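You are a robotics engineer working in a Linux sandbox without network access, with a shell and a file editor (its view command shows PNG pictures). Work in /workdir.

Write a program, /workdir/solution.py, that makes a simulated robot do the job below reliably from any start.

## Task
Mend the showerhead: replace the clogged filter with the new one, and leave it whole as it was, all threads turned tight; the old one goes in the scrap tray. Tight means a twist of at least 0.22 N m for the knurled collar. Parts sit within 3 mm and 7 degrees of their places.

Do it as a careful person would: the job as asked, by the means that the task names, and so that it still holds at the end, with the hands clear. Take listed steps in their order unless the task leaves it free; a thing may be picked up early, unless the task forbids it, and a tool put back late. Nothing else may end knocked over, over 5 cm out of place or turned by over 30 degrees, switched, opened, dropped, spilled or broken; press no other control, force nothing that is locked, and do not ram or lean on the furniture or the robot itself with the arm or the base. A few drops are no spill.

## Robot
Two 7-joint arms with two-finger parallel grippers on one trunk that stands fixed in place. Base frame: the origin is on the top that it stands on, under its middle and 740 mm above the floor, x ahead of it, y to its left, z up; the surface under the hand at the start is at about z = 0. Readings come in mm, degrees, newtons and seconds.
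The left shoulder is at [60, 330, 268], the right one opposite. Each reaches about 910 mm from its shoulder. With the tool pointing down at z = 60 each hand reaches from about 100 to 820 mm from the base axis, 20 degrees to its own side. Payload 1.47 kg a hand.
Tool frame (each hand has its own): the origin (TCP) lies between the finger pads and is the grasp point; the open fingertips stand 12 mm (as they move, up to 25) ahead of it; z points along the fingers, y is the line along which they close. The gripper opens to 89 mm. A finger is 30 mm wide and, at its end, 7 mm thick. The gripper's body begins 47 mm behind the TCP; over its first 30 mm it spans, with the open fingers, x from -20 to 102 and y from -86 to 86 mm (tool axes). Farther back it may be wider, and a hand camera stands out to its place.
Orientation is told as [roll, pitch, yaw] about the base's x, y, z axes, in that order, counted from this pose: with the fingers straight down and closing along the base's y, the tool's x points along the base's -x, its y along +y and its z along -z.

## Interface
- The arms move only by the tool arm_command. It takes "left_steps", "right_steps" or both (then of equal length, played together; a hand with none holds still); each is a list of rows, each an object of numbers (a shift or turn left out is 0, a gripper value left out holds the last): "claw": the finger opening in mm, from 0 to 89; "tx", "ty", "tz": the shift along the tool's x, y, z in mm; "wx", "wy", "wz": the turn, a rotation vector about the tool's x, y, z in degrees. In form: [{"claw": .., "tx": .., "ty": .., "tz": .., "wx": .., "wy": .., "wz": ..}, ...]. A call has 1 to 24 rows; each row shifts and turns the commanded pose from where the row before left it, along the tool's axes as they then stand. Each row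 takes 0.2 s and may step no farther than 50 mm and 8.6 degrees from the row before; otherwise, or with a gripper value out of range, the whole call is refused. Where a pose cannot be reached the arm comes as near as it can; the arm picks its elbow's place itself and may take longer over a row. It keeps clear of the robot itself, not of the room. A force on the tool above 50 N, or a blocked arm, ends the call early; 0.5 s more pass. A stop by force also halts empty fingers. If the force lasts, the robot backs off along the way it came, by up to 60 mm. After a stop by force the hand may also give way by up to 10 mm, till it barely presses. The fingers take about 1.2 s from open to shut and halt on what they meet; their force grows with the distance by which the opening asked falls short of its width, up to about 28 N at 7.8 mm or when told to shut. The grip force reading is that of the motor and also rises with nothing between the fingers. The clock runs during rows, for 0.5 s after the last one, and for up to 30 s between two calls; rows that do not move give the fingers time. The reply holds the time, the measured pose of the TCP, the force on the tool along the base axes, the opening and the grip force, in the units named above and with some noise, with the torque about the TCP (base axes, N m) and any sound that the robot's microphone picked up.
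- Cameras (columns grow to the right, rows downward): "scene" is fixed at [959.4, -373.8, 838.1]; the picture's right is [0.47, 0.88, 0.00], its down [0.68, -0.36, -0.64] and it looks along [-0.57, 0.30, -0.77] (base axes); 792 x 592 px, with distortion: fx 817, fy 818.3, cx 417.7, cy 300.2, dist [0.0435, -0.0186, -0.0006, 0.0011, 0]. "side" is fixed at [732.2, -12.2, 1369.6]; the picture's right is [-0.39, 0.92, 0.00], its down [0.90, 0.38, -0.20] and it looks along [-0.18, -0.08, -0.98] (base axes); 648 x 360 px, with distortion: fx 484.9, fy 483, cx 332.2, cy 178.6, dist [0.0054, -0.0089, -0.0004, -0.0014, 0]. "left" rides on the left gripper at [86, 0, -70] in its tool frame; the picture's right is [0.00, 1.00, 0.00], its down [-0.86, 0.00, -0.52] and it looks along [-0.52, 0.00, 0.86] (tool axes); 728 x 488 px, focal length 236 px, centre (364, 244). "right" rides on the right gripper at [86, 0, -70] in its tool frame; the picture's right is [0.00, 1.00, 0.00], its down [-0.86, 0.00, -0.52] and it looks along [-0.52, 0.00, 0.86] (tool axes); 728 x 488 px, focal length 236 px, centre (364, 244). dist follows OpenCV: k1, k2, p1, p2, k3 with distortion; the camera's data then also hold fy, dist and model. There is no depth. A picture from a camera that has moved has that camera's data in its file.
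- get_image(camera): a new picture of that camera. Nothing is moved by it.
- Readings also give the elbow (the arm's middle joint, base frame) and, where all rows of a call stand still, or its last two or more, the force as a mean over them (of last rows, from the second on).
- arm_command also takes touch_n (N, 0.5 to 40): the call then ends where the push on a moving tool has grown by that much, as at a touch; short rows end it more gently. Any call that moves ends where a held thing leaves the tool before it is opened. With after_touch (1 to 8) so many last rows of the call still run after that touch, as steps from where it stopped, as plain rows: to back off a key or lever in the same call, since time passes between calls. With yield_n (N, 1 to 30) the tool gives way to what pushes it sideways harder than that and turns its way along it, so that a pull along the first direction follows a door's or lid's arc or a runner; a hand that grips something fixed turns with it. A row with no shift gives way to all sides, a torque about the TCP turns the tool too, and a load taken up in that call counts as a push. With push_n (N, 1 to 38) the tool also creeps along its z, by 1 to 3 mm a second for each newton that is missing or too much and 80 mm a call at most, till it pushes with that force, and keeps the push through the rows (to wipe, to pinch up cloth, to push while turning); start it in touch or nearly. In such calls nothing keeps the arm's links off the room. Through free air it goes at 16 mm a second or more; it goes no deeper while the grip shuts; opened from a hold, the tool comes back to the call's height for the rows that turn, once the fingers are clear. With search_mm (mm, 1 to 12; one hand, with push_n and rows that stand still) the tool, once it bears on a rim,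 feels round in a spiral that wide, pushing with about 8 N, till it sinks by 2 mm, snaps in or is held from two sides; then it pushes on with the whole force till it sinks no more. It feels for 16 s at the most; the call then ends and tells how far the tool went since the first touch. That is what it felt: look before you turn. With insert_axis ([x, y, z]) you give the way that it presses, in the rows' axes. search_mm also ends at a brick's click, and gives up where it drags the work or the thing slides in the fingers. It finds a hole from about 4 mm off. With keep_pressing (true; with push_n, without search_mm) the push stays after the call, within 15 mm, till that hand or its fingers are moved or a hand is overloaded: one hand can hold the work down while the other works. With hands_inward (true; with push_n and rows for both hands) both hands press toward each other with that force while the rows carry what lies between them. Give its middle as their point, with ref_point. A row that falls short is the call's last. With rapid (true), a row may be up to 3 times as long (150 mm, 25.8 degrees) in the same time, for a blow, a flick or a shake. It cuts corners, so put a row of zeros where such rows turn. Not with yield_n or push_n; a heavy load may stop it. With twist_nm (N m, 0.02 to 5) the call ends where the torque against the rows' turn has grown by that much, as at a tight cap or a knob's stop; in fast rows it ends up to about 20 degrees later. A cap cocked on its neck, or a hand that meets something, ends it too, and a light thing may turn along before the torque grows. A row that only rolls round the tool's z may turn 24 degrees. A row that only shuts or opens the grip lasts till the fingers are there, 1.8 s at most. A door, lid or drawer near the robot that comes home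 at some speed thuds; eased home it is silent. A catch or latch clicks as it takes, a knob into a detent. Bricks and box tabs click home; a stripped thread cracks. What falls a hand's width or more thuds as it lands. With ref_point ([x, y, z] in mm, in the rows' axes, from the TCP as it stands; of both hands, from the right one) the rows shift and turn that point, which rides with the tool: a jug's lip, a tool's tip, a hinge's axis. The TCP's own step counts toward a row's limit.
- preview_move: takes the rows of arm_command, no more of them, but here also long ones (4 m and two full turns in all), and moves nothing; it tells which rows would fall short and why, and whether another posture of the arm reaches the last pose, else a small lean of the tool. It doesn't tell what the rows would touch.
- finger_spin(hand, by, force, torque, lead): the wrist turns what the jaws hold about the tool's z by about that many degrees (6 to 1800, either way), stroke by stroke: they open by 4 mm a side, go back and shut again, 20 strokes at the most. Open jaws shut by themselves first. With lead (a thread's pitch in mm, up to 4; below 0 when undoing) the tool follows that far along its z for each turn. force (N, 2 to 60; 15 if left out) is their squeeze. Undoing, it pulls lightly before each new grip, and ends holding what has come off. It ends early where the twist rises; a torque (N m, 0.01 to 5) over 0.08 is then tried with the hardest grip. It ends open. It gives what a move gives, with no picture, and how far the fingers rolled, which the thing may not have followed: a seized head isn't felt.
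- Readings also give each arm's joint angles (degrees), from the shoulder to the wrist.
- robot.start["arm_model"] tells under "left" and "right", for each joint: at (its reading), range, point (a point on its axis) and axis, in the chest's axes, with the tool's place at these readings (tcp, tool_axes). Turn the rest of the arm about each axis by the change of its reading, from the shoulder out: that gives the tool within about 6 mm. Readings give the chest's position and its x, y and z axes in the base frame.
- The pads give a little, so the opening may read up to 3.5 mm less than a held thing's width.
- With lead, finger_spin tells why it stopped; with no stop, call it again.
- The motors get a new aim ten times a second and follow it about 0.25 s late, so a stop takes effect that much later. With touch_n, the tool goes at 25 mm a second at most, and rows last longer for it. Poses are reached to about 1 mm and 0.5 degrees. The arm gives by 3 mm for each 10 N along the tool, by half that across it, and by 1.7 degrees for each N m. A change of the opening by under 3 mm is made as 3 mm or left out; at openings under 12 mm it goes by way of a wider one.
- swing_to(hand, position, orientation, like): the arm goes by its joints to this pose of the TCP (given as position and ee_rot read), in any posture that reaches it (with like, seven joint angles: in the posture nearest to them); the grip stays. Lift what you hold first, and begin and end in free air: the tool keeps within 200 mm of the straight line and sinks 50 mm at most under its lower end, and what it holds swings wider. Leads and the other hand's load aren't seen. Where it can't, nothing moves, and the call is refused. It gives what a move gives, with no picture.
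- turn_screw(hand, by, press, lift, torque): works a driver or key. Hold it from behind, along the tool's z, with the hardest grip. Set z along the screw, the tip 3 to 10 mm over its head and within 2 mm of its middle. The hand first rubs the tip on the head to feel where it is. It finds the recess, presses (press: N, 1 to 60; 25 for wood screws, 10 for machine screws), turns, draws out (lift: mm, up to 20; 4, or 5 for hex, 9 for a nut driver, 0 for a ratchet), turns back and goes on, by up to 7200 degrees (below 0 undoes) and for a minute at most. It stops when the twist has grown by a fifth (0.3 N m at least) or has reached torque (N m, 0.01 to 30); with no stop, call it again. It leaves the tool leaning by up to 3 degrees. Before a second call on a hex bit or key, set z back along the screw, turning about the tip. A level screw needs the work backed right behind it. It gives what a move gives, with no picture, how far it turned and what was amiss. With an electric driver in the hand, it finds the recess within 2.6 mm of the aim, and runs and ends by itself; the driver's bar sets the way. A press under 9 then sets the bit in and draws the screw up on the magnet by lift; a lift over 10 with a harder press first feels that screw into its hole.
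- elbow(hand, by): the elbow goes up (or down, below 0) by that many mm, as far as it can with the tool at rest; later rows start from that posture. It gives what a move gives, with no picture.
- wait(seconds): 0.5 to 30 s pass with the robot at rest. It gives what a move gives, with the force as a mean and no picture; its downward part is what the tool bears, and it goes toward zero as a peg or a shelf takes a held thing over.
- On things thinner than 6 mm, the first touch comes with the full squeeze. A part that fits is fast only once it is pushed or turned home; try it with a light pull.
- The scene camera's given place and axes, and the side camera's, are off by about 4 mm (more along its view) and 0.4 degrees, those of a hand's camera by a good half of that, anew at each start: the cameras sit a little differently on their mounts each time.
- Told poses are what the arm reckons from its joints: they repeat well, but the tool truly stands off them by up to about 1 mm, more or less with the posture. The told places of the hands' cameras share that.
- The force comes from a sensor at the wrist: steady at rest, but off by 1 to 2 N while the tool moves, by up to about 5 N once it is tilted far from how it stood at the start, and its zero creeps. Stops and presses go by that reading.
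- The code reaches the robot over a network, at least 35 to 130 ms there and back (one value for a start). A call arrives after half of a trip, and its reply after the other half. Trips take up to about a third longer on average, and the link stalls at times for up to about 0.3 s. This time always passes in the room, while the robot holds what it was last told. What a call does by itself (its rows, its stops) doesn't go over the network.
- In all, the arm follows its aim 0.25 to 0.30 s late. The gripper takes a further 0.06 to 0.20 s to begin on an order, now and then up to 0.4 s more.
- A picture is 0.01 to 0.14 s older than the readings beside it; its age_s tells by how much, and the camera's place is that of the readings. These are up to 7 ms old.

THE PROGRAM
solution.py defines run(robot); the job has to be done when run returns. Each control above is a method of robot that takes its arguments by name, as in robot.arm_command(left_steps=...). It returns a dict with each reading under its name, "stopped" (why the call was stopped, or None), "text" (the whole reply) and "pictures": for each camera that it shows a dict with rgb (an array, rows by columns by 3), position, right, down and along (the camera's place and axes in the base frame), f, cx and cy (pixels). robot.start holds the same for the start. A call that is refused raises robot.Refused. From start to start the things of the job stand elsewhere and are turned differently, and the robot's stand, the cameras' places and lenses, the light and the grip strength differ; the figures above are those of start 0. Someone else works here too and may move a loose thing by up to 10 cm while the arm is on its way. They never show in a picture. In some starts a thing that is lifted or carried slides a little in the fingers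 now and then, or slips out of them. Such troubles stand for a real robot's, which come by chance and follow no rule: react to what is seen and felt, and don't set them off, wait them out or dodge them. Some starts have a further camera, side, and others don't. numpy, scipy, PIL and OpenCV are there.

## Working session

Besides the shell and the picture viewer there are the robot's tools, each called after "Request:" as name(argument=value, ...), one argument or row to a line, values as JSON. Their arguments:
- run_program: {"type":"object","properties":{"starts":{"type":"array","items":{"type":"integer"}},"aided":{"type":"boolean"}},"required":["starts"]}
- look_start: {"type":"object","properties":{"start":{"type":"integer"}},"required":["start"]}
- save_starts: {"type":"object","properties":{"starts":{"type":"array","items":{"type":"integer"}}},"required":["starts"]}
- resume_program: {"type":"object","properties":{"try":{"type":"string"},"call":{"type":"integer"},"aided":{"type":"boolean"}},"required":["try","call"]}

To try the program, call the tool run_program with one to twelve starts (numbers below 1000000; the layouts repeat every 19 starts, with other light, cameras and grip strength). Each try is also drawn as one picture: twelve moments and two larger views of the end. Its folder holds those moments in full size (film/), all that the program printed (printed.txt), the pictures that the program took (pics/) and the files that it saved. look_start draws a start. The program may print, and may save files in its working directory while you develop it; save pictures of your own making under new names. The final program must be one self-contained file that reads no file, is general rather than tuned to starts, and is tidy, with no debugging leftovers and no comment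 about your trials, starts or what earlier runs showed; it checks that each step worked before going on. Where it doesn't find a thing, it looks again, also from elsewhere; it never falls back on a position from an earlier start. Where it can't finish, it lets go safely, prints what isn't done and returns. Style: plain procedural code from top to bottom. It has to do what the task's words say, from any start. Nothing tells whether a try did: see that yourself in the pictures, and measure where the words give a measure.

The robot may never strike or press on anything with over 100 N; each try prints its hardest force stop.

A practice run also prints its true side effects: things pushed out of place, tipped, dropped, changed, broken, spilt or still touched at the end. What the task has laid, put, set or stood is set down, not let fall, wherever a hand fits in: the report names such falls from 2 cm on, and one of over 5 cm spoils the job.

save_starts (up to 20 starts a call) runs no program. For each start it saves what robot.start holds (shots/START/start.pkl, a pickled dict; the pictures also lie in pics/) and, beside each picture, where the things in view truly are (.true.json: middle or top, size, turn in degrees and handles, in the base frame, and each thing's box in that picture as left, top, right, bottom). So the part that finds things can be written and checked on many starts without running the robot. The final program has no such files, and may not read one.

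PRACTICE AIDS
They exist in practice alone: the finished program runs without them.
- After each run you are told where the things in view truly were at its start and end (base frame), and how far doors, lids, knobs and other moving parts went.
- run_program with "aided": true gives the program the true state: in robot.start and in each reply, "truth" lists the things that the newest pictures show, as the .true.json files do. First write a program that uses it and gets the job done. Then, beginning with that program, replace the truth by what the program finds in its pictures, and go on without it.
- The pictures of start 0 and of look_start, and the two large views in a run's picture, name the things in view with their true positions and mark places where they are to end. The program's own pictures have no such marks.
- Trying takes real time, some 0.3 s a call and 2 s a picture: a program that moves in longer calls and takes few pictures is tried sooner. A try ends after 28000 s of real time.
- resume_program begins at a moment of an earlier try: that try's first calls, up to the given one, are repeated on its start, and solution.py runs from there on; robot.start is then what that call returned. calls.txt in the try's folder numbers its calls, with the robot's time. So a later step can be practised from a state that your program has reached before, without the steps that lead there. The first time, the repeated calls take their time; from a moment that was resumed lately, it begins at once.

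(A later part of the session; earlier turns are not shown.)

View /workdir/tmp/m0.png

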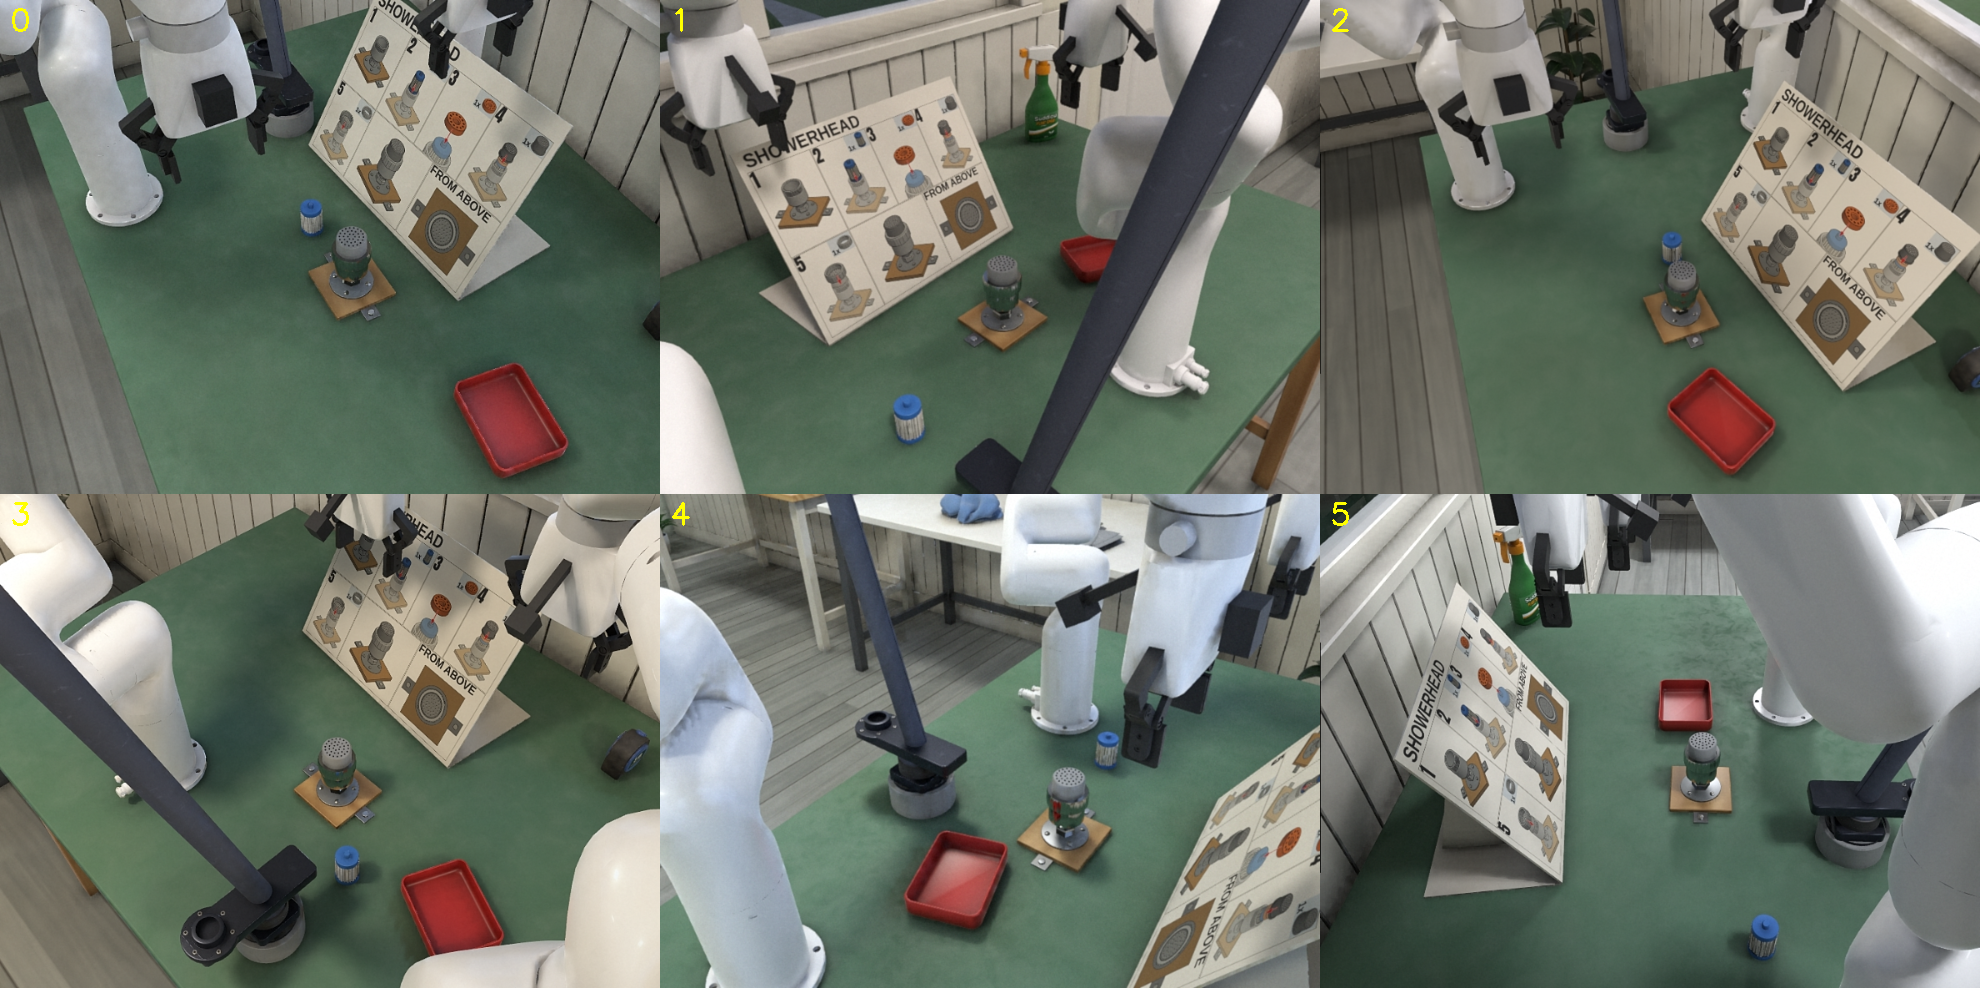

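View /workdir/tmp/m1.png

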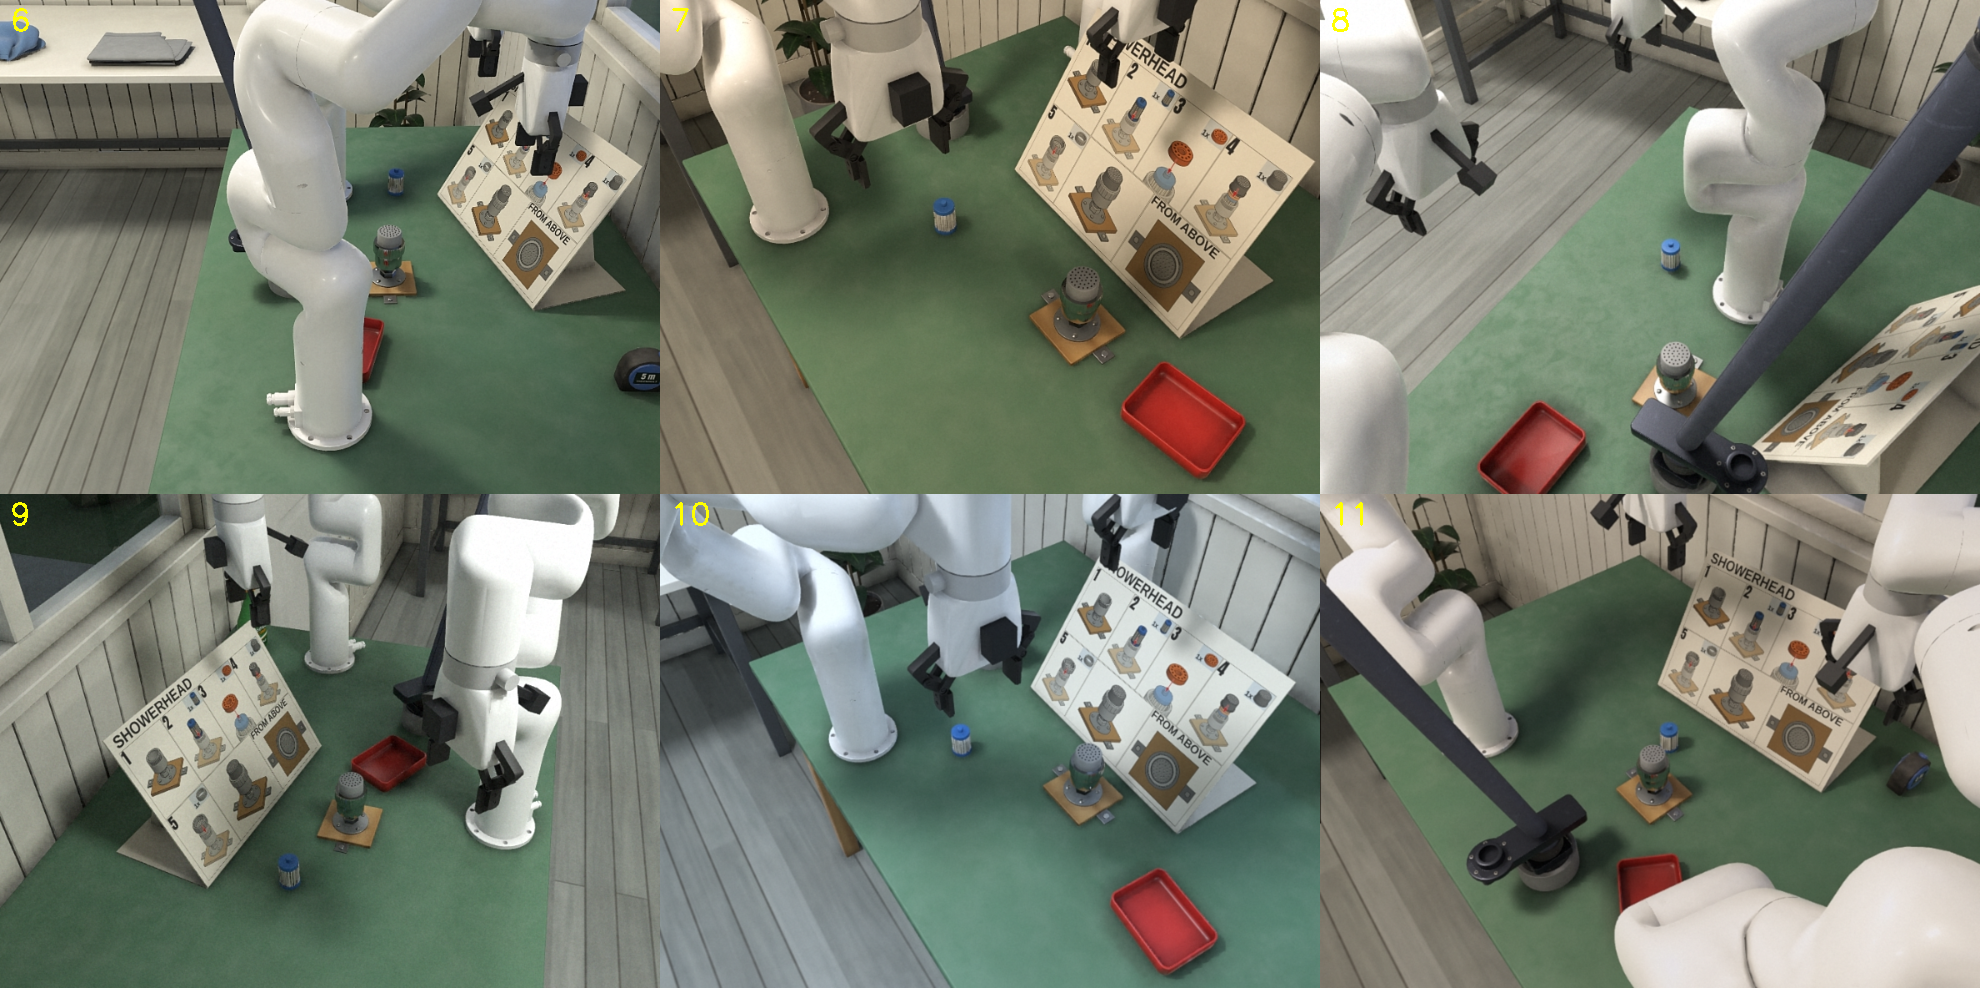

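View /workdir/tmp/m2.png

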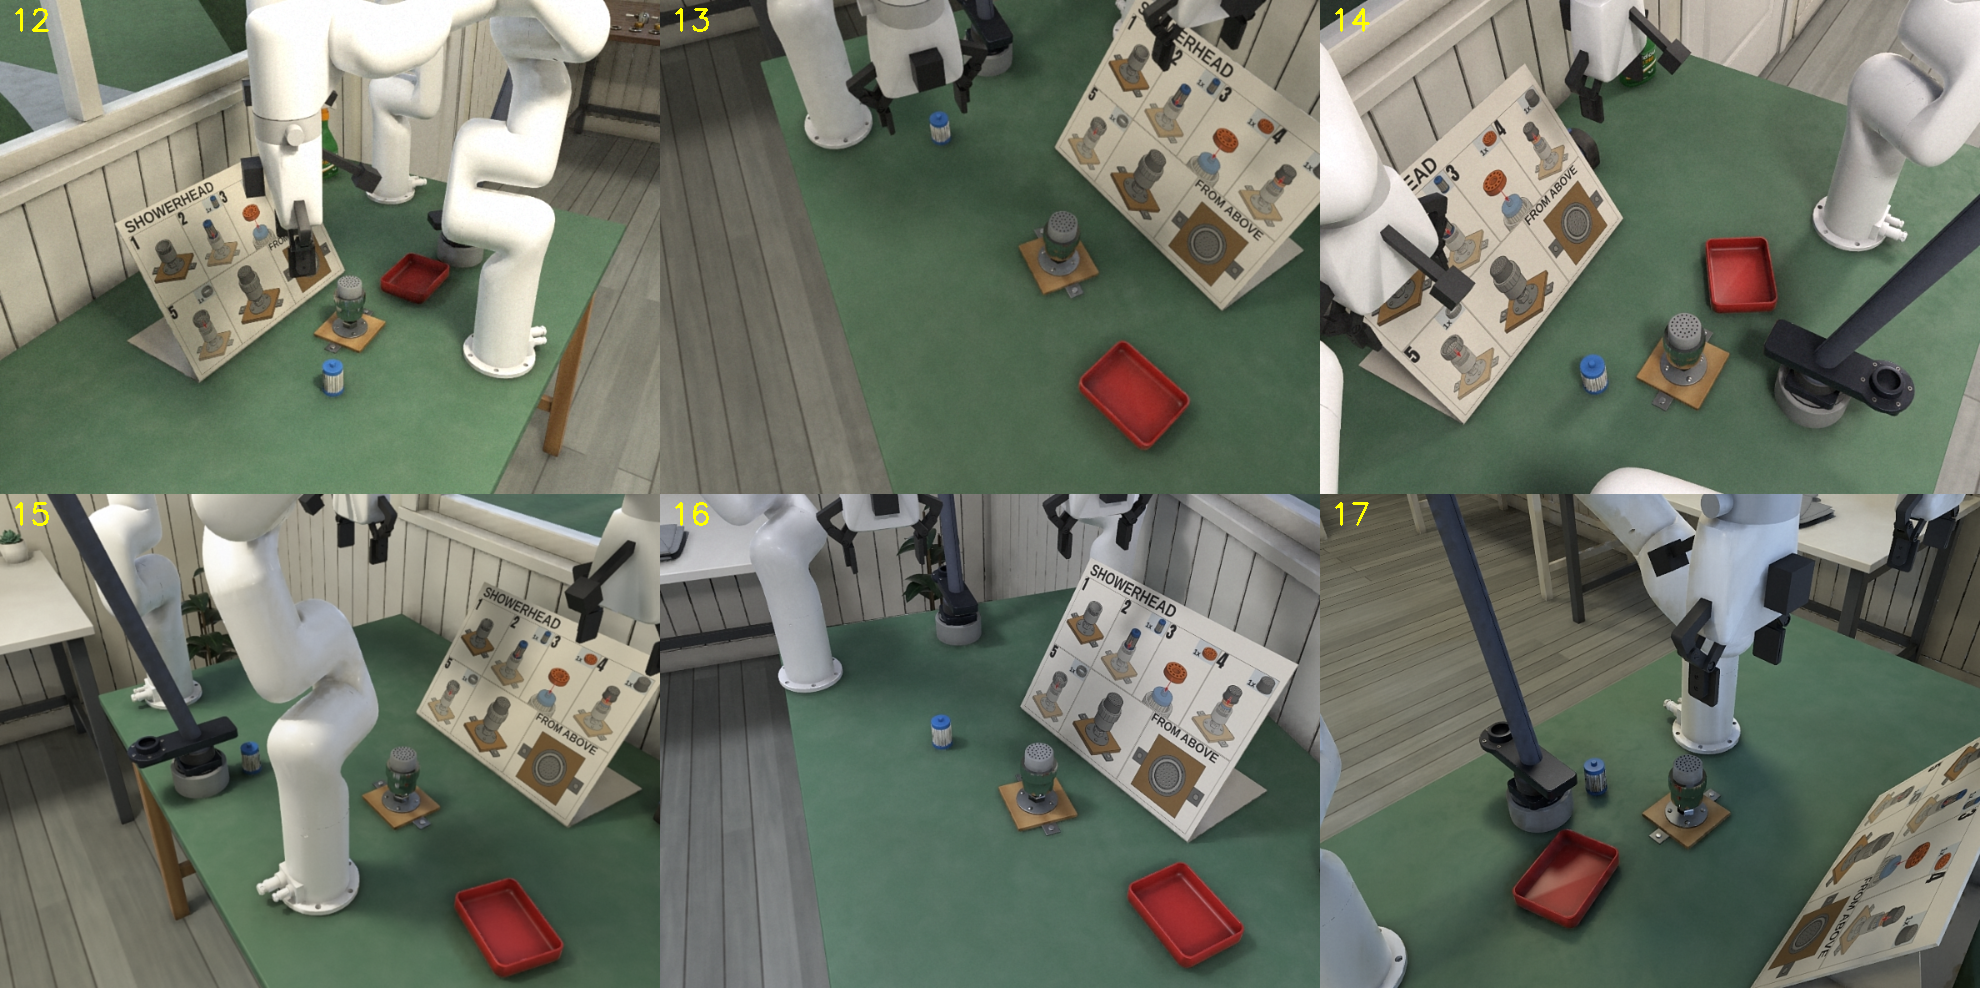

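```bash
cd /workdir; cat > tmp/lib.py <<'E'
import numpy as np, cv2
from scipy.spatial.transform import Rotation as Rot
R0=np.diag([-1.,1,-1])
S={}
def rmat(rpy): return Rot.from_euler('xyz',rpy,degrees=True).as_matrix()@R0
def init(robot): S['r']=robot; S['last']=robot.start
def pose(h):
    r=S['last']; return np.array(r[h+'_position'],float), rmat(r[h+'_ee_rot'])
def call(name,**k):
    r=getattr(S['r'],name)(**k)
    if 'left_position' in r or 'right_position' in r: S['last']={**S['last'],**r}
    return r
def show(r,h,tag=''):
    print(tag,'t',r.get('t'),'p',r.get(h+'_position'),'rot',r.get(h+'_ee_rot'),'F',r.get(h+'_wrist_force'),'T',r.get(h+'_torque'),'w',r.get(h+'_width'),'ff',r.get(h+'_finger_force'),'j',r.get(h+'_joint angles'),'stop',r.get('stopped'))
def rows_to(p0,Ra,p1,Rb,step=40,ang=8,claw=None):
    rv=Rot.from_matrix(Ra.T@Rb).as_rotvec(degrees=True)
    n=int(max(1,np.ceil(np.linalg.norm(p1-p0)/step),np.ceil(np.linalg.norm(rv)/ang)))
    rows=[];R=Ra
    for i in range(n):
        d=R.T@(p1-p0)/n; w=rv/n
        row=dict(tx=d[0],ty=d[1],tz=d[2],wx=w[0],wy=w[1],wz=w[2])
        row={k:float(v) for k,v in row.items()}
        if claw is not None: row['claw']=claw
        rows.append(row); R=R@Rot.from_rotvec(w,degrees=True).as_matrix()
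    return rows
def goto(h,p,rpy=None,step=40,claw=None,**k):
    p0,Ra=pose(h); Rb=Ra if rpy is None else rmat(rpy)
    rows=rows_to(p0,Ra,np.array(p,float),Rb,step,claw=claw)
    for i in range(0,len(rows),24):
        r=call('arm_command',**{h+'_steps':rows[i:i+24]},**k)
        if r['stopped']: break
    show(r,h,'goto'); return r
def grip(h,w):
    r=call('arm_command',**{h+'_steps':[{'claw':w}]}); show(r,h,'grip'); return r
def pic(c):
    r=call('get_image',camera=c); return r
E
cat tmp/lib.py > solution.py; cat >> solution.py <<'E'
def run(robot):
    init(robot)
    print(robot.start.get('truth'))
    h='right'
    r=goto(h,[500,-75,260],[0,0,90])
    print(r['text']); print(r.keys(), r['pictures'].keys())
    goto(h,[520,-40,220],[0,-25,90]); r=pic(h); print(r['text']); print(r.keys())
    goto(h,[430,-30,220],[0,-25,90]); pic(h)
    goto(h,[600,-20,220],[0,-25,90]); pic(h)
    goto(h,[500,-75,200],[0,0,90]); pic(h)
    goto(h,[500,-75,140],[0,0,90]); pic(h)
    goto(h,[500,-75,200],[0,0,0]); pic(h)
    goto(h,[500,-75,130],[0,0,0]); pic(h)
    goto(h,[500,-75,200],[0,0,0]); 
    goto(h,[560,-75,200],[0,0,0]); pic(h)
    pic('scene')
E
```

```text
(no output)
```

Request:
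run_program(
  starts=[2],
  aided=true,
)

```text
start 2: the program ran to its end; ended at 16 s after 19 calls; force stops 0; side effects: none; picture: runs/002_start2/film.png
truly, at the start (base frame, mm): new filter middle [378.0, -42.0, 30.0], turned 43.0 degrees; spray face middle [500.0, -75.0, 96.0], turned 0.0 degrees; knurled collar middle [500.0, -75.0, 79.0], turned 0.0 degrees; scrap tray top [705.0, -99.0, 4.0], turned 22.0 degrees; leaflet middle [508.0, 167.0, 133.0], turned 7.0 degrees
truly, at the end (base frame, mm): new filter middle [378.0, -42.0, 30.0], turned 43.0 degrees; spray face middle [500.0, -75.0, 96.0], turned 0.0 degrees; knurled collar middle [500.0, -75.0, 79.0], turned 0.0 degrees; scrap tray top [705.0, -99.0, 4.0], turned 22.0 degrees; scrap tray middle [705.0, -99.0, 14.0], turned 22.0 degrees; leaflet middle [508.0, 167.0, 133.0], turned 7.0 degrees
, -175.3]
right_elbow: [353.0, -381.8, 251.1]
right hand out of reach, approached as far as the arm can: row 11 (row 11: joint 7 at its end (1 is at the shoulder); short by 19.0 mm and 7.0 degrees)
right joints allow a turn about the tool's z of: [350.0, 0.0]
chest position: [0.0, 0.0, 268.0]
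chest axes: [[1.0, 0.0, 0.0], [0.0, 1.0, 0.0], [0.0, 0.0, 1.0]]
dict_keys(['stopped', 'text', 't', 'left_position', 'left_ee_rot', 'left_wrist_force', 'left_torque', 'left_width', 'left_finger_force', 'left_joint angles', 'left_elbow', 'right_position', 'right_ee_rot', 'right_wrist_force', 'right_torque', 'right_width', 'right_finger_force', 'right_joint angles', 'right_elbow', 'right hand out of reach, approached as far as the arm can', "right joints allow a turn about the tool's z of", 'chest position', 'chest axes', 'truth', 'pictures']) dict_keys([])
goto t 5.4 p [480.2, -106.3, 268.8] rot [0.3, -0.1, 75.3] F [-0.1, 0.0, 0.0] T [0.0, -0.02, 0.0] w 88.8 ff 0.1 j [163.4, -101.1, -39.9, 102.5, -91.8, 140.9, -175.3] stop None
taken
dict_keys(['stopped', 'text', 'taken', 'truth', 'pictures'])
goto t 6.4 p [476.0, -100.3, 262.7] rot [0.5, -1.6, 76.3] F [-0.1, 0.0, 0.1] T [0.0, 0.0, 0.0] w 88.8 ff 0.1 j [163.0, -102.7, -40.0, 104.5, -91.8, 139.5, -175.4] stop None
goto t 7.4 p [476.4, -99.0, 262.5] rot [0.9, -2.2, 76.3] F [0.1, 0.3, -0.2] T [-0.05, -0.01, 0.0] w 88.8 ff 0.1 j [160.5, -101.0, -42.6, 104.4, -89.2, 136.1, -175.5] stop None
goto t 8.4 p [476.8, -99.0, 262.1] rot [1.0, -2.2, 76.2] F [-0.4, 0.1, -0.3] T [-0.01, -0.06, 0.0] w 88.8 ff 0.1 j [160.5, -101.0, -42.6, 104.4, -89.3, 136.1, -175.5] stop None
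goto t 9.4 p [477.0, -98.9, 260.1] rot [0.9, -2.2, 76.2] F [-0.1, 0.1, -0.2] T [-0.01, -0.01, 0.0] w 88.8 ff 0.2 j [159.5, -100.5, -43.7, 104.7, -88.5, 135.0, -175.6] stop None
goto t 12.2 p [499.8, -75.8, 199.5] rot [-0.1, 0.1, -0.2] F [0.2, 0.1, 0.4] T [-0.04, 0.02, 0.0] w 88.8 ff 0.0 j [153.4, -93.9, -60.5, 104.1, -86.4, 119.7, -102.4] stop None
goto t 13.4 p [500.1, -74.6, 130.1] rot [-0.3, 0.1, -0.1] F [-0.1, 0.0, -0.2] T [-0.01, -0.02, 0.01] w 88.8 ff 0.1 j [148.4, -96.0, -70.1, 109.4, -89.1, 111.1, -103.0] stop None
goto t 14.6 p [499.9, -75.4, 200.0] rot [0.2, -0.1, 0.0] F [0.1, 0.2, -0.2] T [-0.04, 0.0, -0.01] w 88.8 ff 0.0 j [151.0, -90.1, -63.7, 104.5, -83.0, 115.2, -102.9] stop None
goto t 15.7 p [559.6, -74.7, 199.5] rot [0.2, 0.2, 0.0] F [-0.2, 0.1, 0.1] T [-0.02, -0.03, 0.0] w 88.8 ff 0.0 j [155.8, -87.8, -65.6, 91.3, -86.7, 114.3, -111.6] stop None
```

```bash
cd /workdir; ls -R runs; cat runs/002_start2/printed.txt | head -40; cat runs/002_start2/calls.txt | cut -c1-200
```

```text
runs:
002_start2

runs/002_start2:
calls.txt
film
film.png
pics
printed.txt
solution.py

runs/002_start2/film:
00_0s.png
01_0s.png
02_5s.png
03_5s.png
04_5s.png
05_12s.png
06_12s.png
07_16s.png
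08_16s.png
09_16s.png
10_16s.png
11_16s.png

runs/002_start2/pics:
000_left.json
000_left.png
000_right.json
000_right.png
000_scene.json
000_scene.png
000_side.json
000_side.png
004_right.json
004_right.png
006_right.json
006_right.png
008_right.json
008_right.png
010_right.json
010_right.png
012_right.json
012_right.png
015_right.json
015_right.png
017_right.json
017_right.png
020_right.json
020_right.png
021_scene.json
021_scene.png
[{'name': 'new filter', 'centre': [378.0, -42.0, 30.0], 'size': [36.0, 36.0, 60.0], 'yaw': 43.0, 'tilt': 0, 'foot_top_z': [0.0, 60.0]}, {'name': 'spray face', 'centre': [500.0, -75.0, 96.0], 'size': [49.0, 49.0, 30.0], 'yaw': 0.0, 'tilt': 0, 'foot_top_z': [81.0, 112.0]}, {'name': 'knurled collar', 'centre': [500.0, -75.0, 79.0], 'size': [58.0, 58.0, 20.0], 'yaw': 0.0, 'tilt': 0, 'foot_top_z': [69.0, 89.0]}, {'name': 'scrap tray', 'top': [705.0, -99.0, 4.0], 'size': [124.0, 94.0], 'yaw': 22.0}, {'name': 'leaflet', 'centre': [508.0, 167.0, 133.0], 'size': [420.0, 193.0, 265.0], 'yaw': 7.0, 'tilt': 0, 'foot_top_z': [0.0, 265.0]}]
goto t 3.8 p [480.2, -106.3, 268.8] rot [0.2, -0.1, 75.3] F [0.0, 0.1, 0.1] T [-0.02, 0.0, 0.0] w 88.8 ff 0.0 j [163.4, -101.0, -39.9, 102.5, -91.8, 140.9, -175.3] stop None
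t: 3.8
left_position: [380.0, 94.5, 380.3]
left_ee_rot: [0.0, 0.0, 0.0]
left_wrist_force: [0.1, -0.4, 0.0]
left_torque: [0.06, 0.02, 0.0]
left_width: 88.8
left_finger_force: 0.0
left_joint angles: [47.9, -15.1, -9.7, 107.3, -2.5, 87.5, -141.3]
left_elbow: [49.2, 355.1, 564.0]
right_position: [480.2, -106.3, 268.8]
right_ee_rot: [0.2, -0.1, 75.3]
right_wrist_force: [0.0, 0.1, 0.1]
right_torque: [-0.02, 0.0, 0.0]
right_width: 88.8
right_finger_force: 0.0
right_joint angles: [163.4, -101.0, -39.9, 102.5, -91.8, 140.9, -175.3]
right_elbow: [353.0, -381.8, 251.1]
right hand out of reach, approached as far as the arm can: row 11 (row 11: joint 7 at its end (1 is at the shoulder); short by 19.0 mm and 7.0 degrees)
right joints allow a turn about the tool's z of: [350.0, 0.0]
chest position: [0.0, 0.0, 268.0]
chest axes: [[1.0, 0.0, 0.0], [0.0, 1.0, 0.0], [0.0, 0.0, 1.0]]
dict_keys(['stopped', 'text', 't', 'left_position', 'left_ee_rot', 'left_wrist_force', 'left_torque', 'left_width', 'left_finger_force', 'left_joint angles', 'left_elbow', 'right_position', 'right_ee_rot', 'right_wrist_force', 'right_torque', 'right_width', 'right_finger_force', 'right_joint angles', 'right_elbow', 'right hand out of reach, approached as far as the arm can', "right joints allow a turn about the tool's z of", 'chest position', 'chest axes', 'truth', 'pictures']) dict_keys([])
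goto t 5.4 p [480.2, -106.3, 268.8] rot [0.3, -0.1, 75.3] F [-0.1, 0.0, 0.0] T [0.0, -0.02, 0.0] w 88.8 ff 0.1 j [163.4, -101.1, -39.9, 102.5, -91.8, 140.9, -175.3] stop None
taken
dict_keys(['stopped', 'text', 'taken', 'truth', 'pictures'])
goto t 6.4 p [476.0, -100.3, 262.7] rot [0.5, -1.6, 76.3] F [-0.1, 0.0, 0.1] T [0.0, 0.0, 0.0] w 88.8 ff 0.1 j [163.0, -102.7, -40.0, 104.5, -91.8, 139.5, -175.4] stop None
goto t 7.4 p [476.4, -99.0, 262.5] rot [0.9, -2.2, 76.3] F [0.1, 0.3, -0.2] T [-0.05, -0.01, 0.0] w 88.8 ff 0.1 j [160.5, -101.0, -42.6, 104.4, -89.2, 136.1, -175.5] stop None
goto t 8.4 p [476.8, -99.0, 262.1] rot [1.0, -2.2, 76.2] F [-0.4, 0.1, -0.3] T [-0.01, -0.06, 0.0] w 88.8 ff 0.1 j [160.5, -101.0, -42.6, 104.4, -89.3, 136.1, -175.5] stop None
goto t 9.4 p [477.0, -98.9, 260.1] rot [0.9, -2.2, 76.2] F [-0.1, 0.1, -0.2] T [-0.01, -0.01, 0.0] w 88.8 ff 0.2 j [159.5, -100.5, -43.7, 104.7, -88.5, 135.0, -175.6] stop None
goto t 12.2 p [499.8, -75.8, 199.5] rot [-0.1, 0.1, -0.2] F [0.2, 0.1, 0.4] T [-0.04, 0.02, 0.0] w 88.8 ff 0.0 j [153.4, -93.9, -60.5, 104.1, -86.4, 119.7, -102.4] stop None
goto t 13.4 p [500.1, -74.6, 130.1] rot [-0.3, 0.1, -0.1] F [-0.1, 0.0, -0.2] T [-0.01, -0.02, 0.01] w 88.8 ff 0.1 j [148.4, -96.0, -70.1, 109.4, -89.1, 111.1, -103.0] stop None
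goto t 14.6 p [499.9, -75.4, 200.0] rot [0.2, -0.1, 0.0] F [0.1, 0.2, -0.2] T [-0.04, 0.0, -0.01] w 88.8 ff 0.0 j [151.0, -90.1, -63.7, 104.5, -83.0, 115.2, -102.9] stop None
goto t 15.7 p [559.6, -74.7, 199.5] rot [0.2, 0.2, 0.0] F [-0.2, 0.1, 0.1] T [-0.02, -0.03, 0.0] w 88.8 ff 0.0 j [155.8, -87.8, -65.6, 91.3, -86.7, 114.3, -111.6] stop None
1 3.8 s arm_command
2 5.4 s arm_command
3 5.5 s get_image
4 6.4 s arm_command
5 6.5 s get_image
6 7.4 s arm_command
7 7.5 s get_image
8 8.4 s arm_command
9 8.5 s get_image
10 9.4 s arm_command
11 9.5 s get_image
12 12.2 s arm_command
13 12.3 s get_image
14 13.4 s arm_command
15 13.5 s get_image
16 14.6 s arm_command
17 15.7 s arm_command
18 15.8 s get_image
19 15.9 s get_image
```

View /workdir/runs/002_start2/film.png

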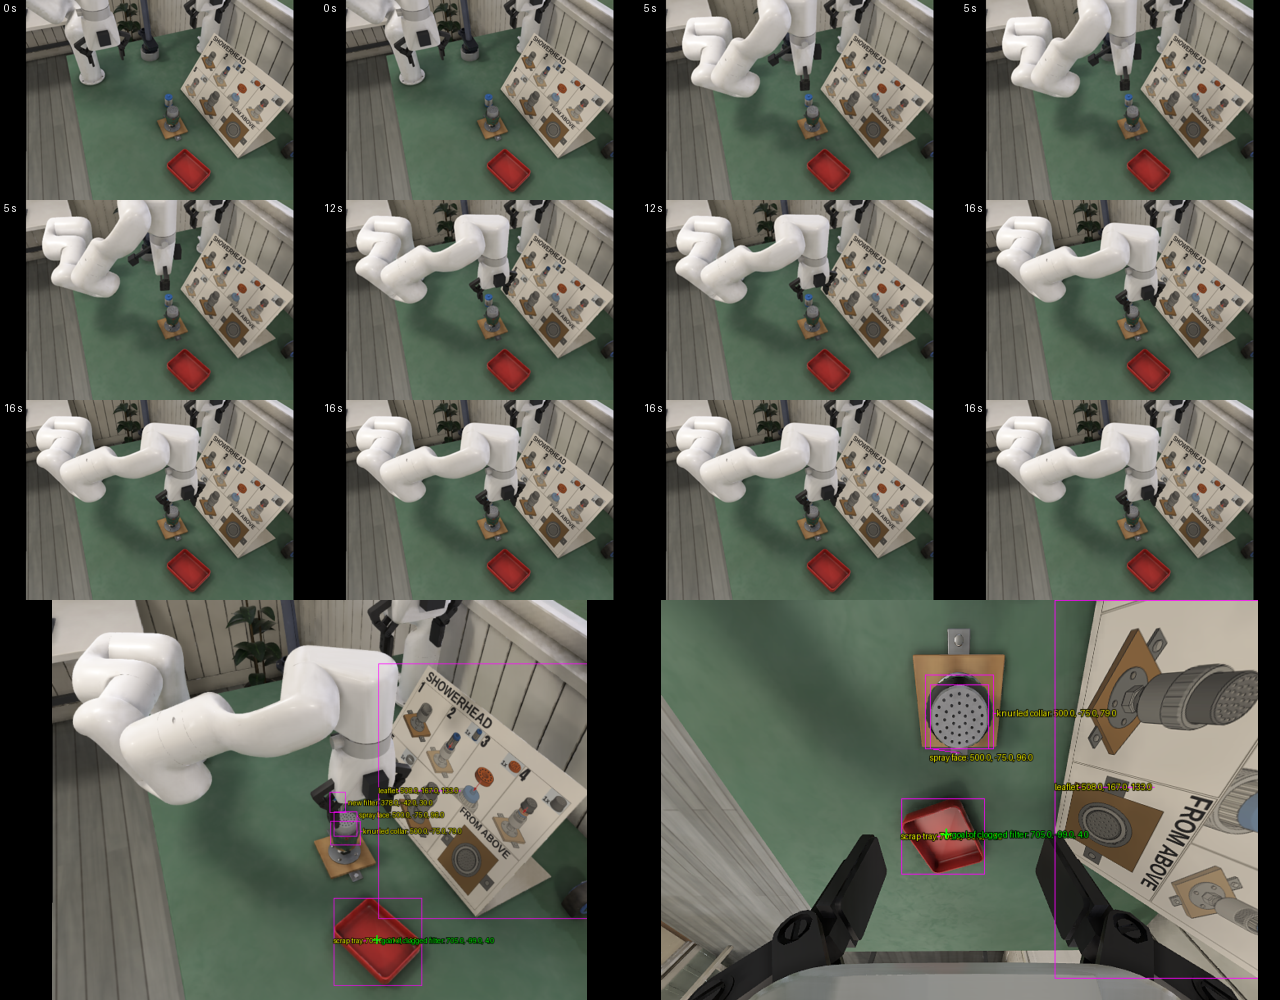

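```bash
cd /workdir; cat > tmp/mont.py <<'E'
import sys,cv2,numpy as np,os
# mont.py out cols scale files...
out,cols,sc=sys.argv[1],int(sys.argv[2]),float(sys.argv[3])
crop=None
fs=sys.argv[4:]
if ',' in fs[0]: crop=list(map(int,fs[0].split(',')));fs=fs[1:]
ims=[]
for f in fs:
    im=cv2.imread(f)
    if crop: im=im[crop[1]:crop[3],crop[0]:crop[2]]
    im=cv2.resize(im,None,fx=sc,fy=sc,interpolation=cv2.INTER_CUBIC if sc>1 else cv2.INTER_AREA)
    p=f.split('/'); cv2.putText(im,(p[1] if len(p)>2 else '')+' '+p[-1][:-4],(4,14),0,.5,(0,255,255),1)
    ims.append(im)
H=max(i.shape[0] for i in ims);W=max(i.shape[1] for i in ims)
rows=(len(ims)+cols-1)//cols
M=np.zeros((H*rows,W*cols,3),np.uint8)
for k,i in enumerate(ims): M[k//cols*H:k//cols*H+i.shape[0],k%cols*W:k%cols*W+i.shape[1]]=i
cv2.imwrite(out,M)
E
P=runs/002_start2/pics; python3 tmp/mont.py tmp/a.png 2 1.3 $P/004_right.png $P/015_right.png $P/017_right.png $P/020_right.png
python3 - <<'E'
import cv2
im=cv2.imread('shots/7/pics/000_scene.png')
import pickle
im=pickle.load(open('shots/7/start.pkl','rb'))['pictures']['scene']['rgb'][:,:,::-1]
cv2.imwrite('tmp/b.png',cv2.resize(im[0:460,410:792],None,fx=3,fy=3,interpolation=cv2.INTER_CUBIC))
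E
```

```text
(no output)
```

View /workdir/tmp/a.png

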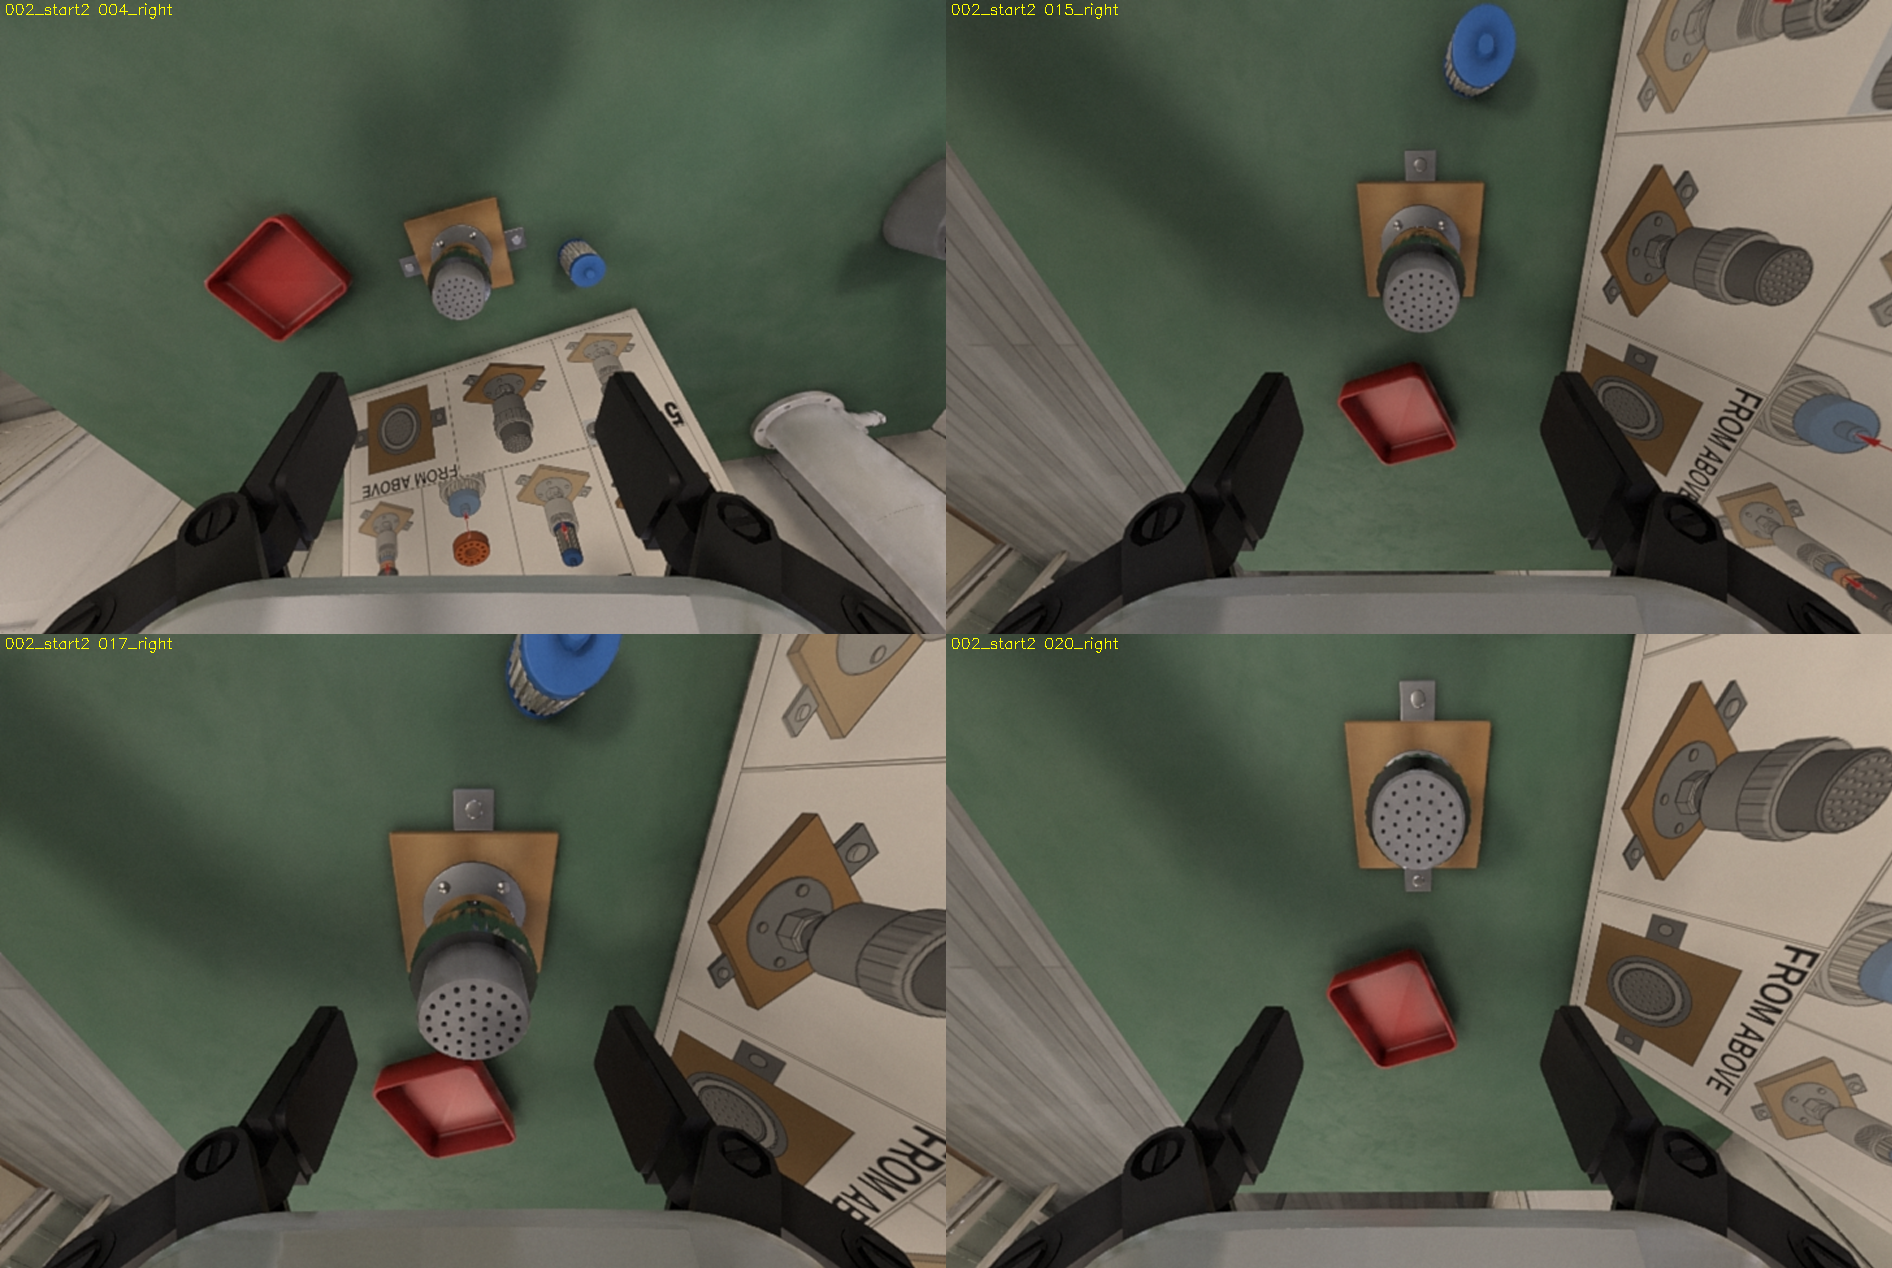

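View /workdir/tmp/b.png

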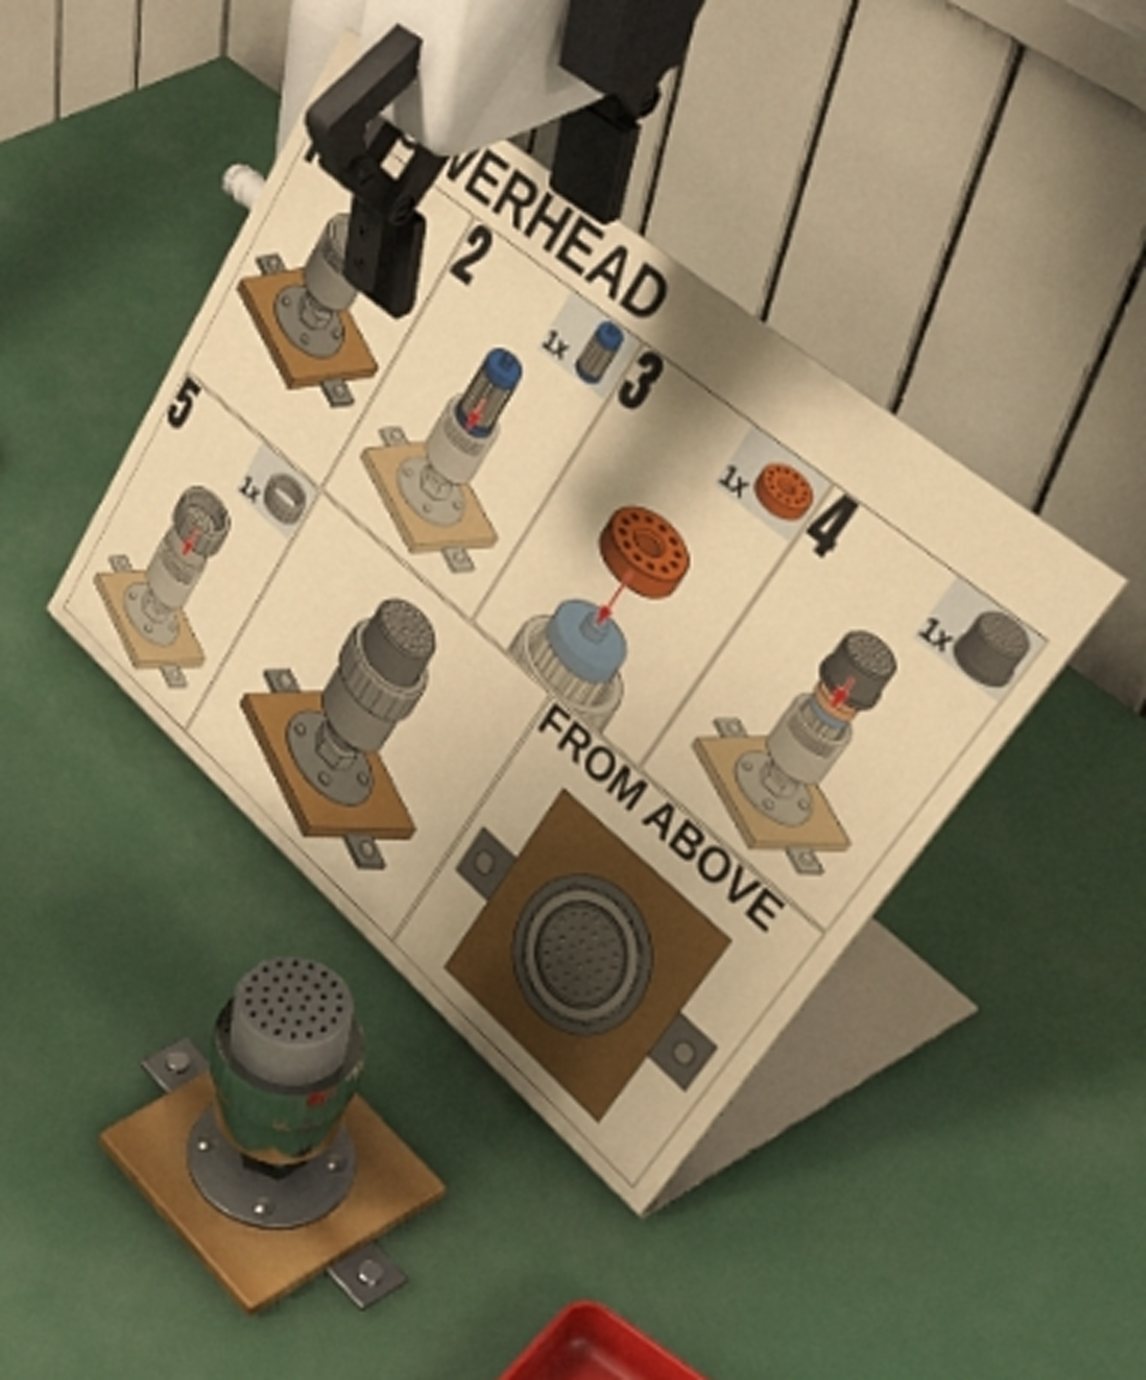

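```bash
cd /workdir; cat >> tmp/lib.py <<'E'
def tip(w): return 12+np.sqrt(55**2-(35.465-(89-w)/2)**2)-42.039
def truth():
    for t in S['last'].get('truth',[]):
        if t['name']!='leaflet': print('   ',t)
def spin(h,**k):
    r=call('finger_spin',hand=h,**k); show(r,h,'spin'); print({k:v for k,v in r.items() if not k.startswith(('left_','right_','chest','text','truth','pictures'))}); return r
E
cat tmp/lib.py > solution.py; cat >> solution.py <<'E'
def run(robot):
    init(robot)
    h='right'
    goto(h,[500,-75,200],[0,0,-45]); pic(h)
    goto(h,[500,-75,93],[0,0,-45],claw=75); pic(h)
    grip(h,50); pic(h)
    r=spin(h,by=-1080,force=30,lead=-2,torque=1.0); print(r['text'])
    pic(h); pic('scene'); truth()
E
```

```text
(no output)
```

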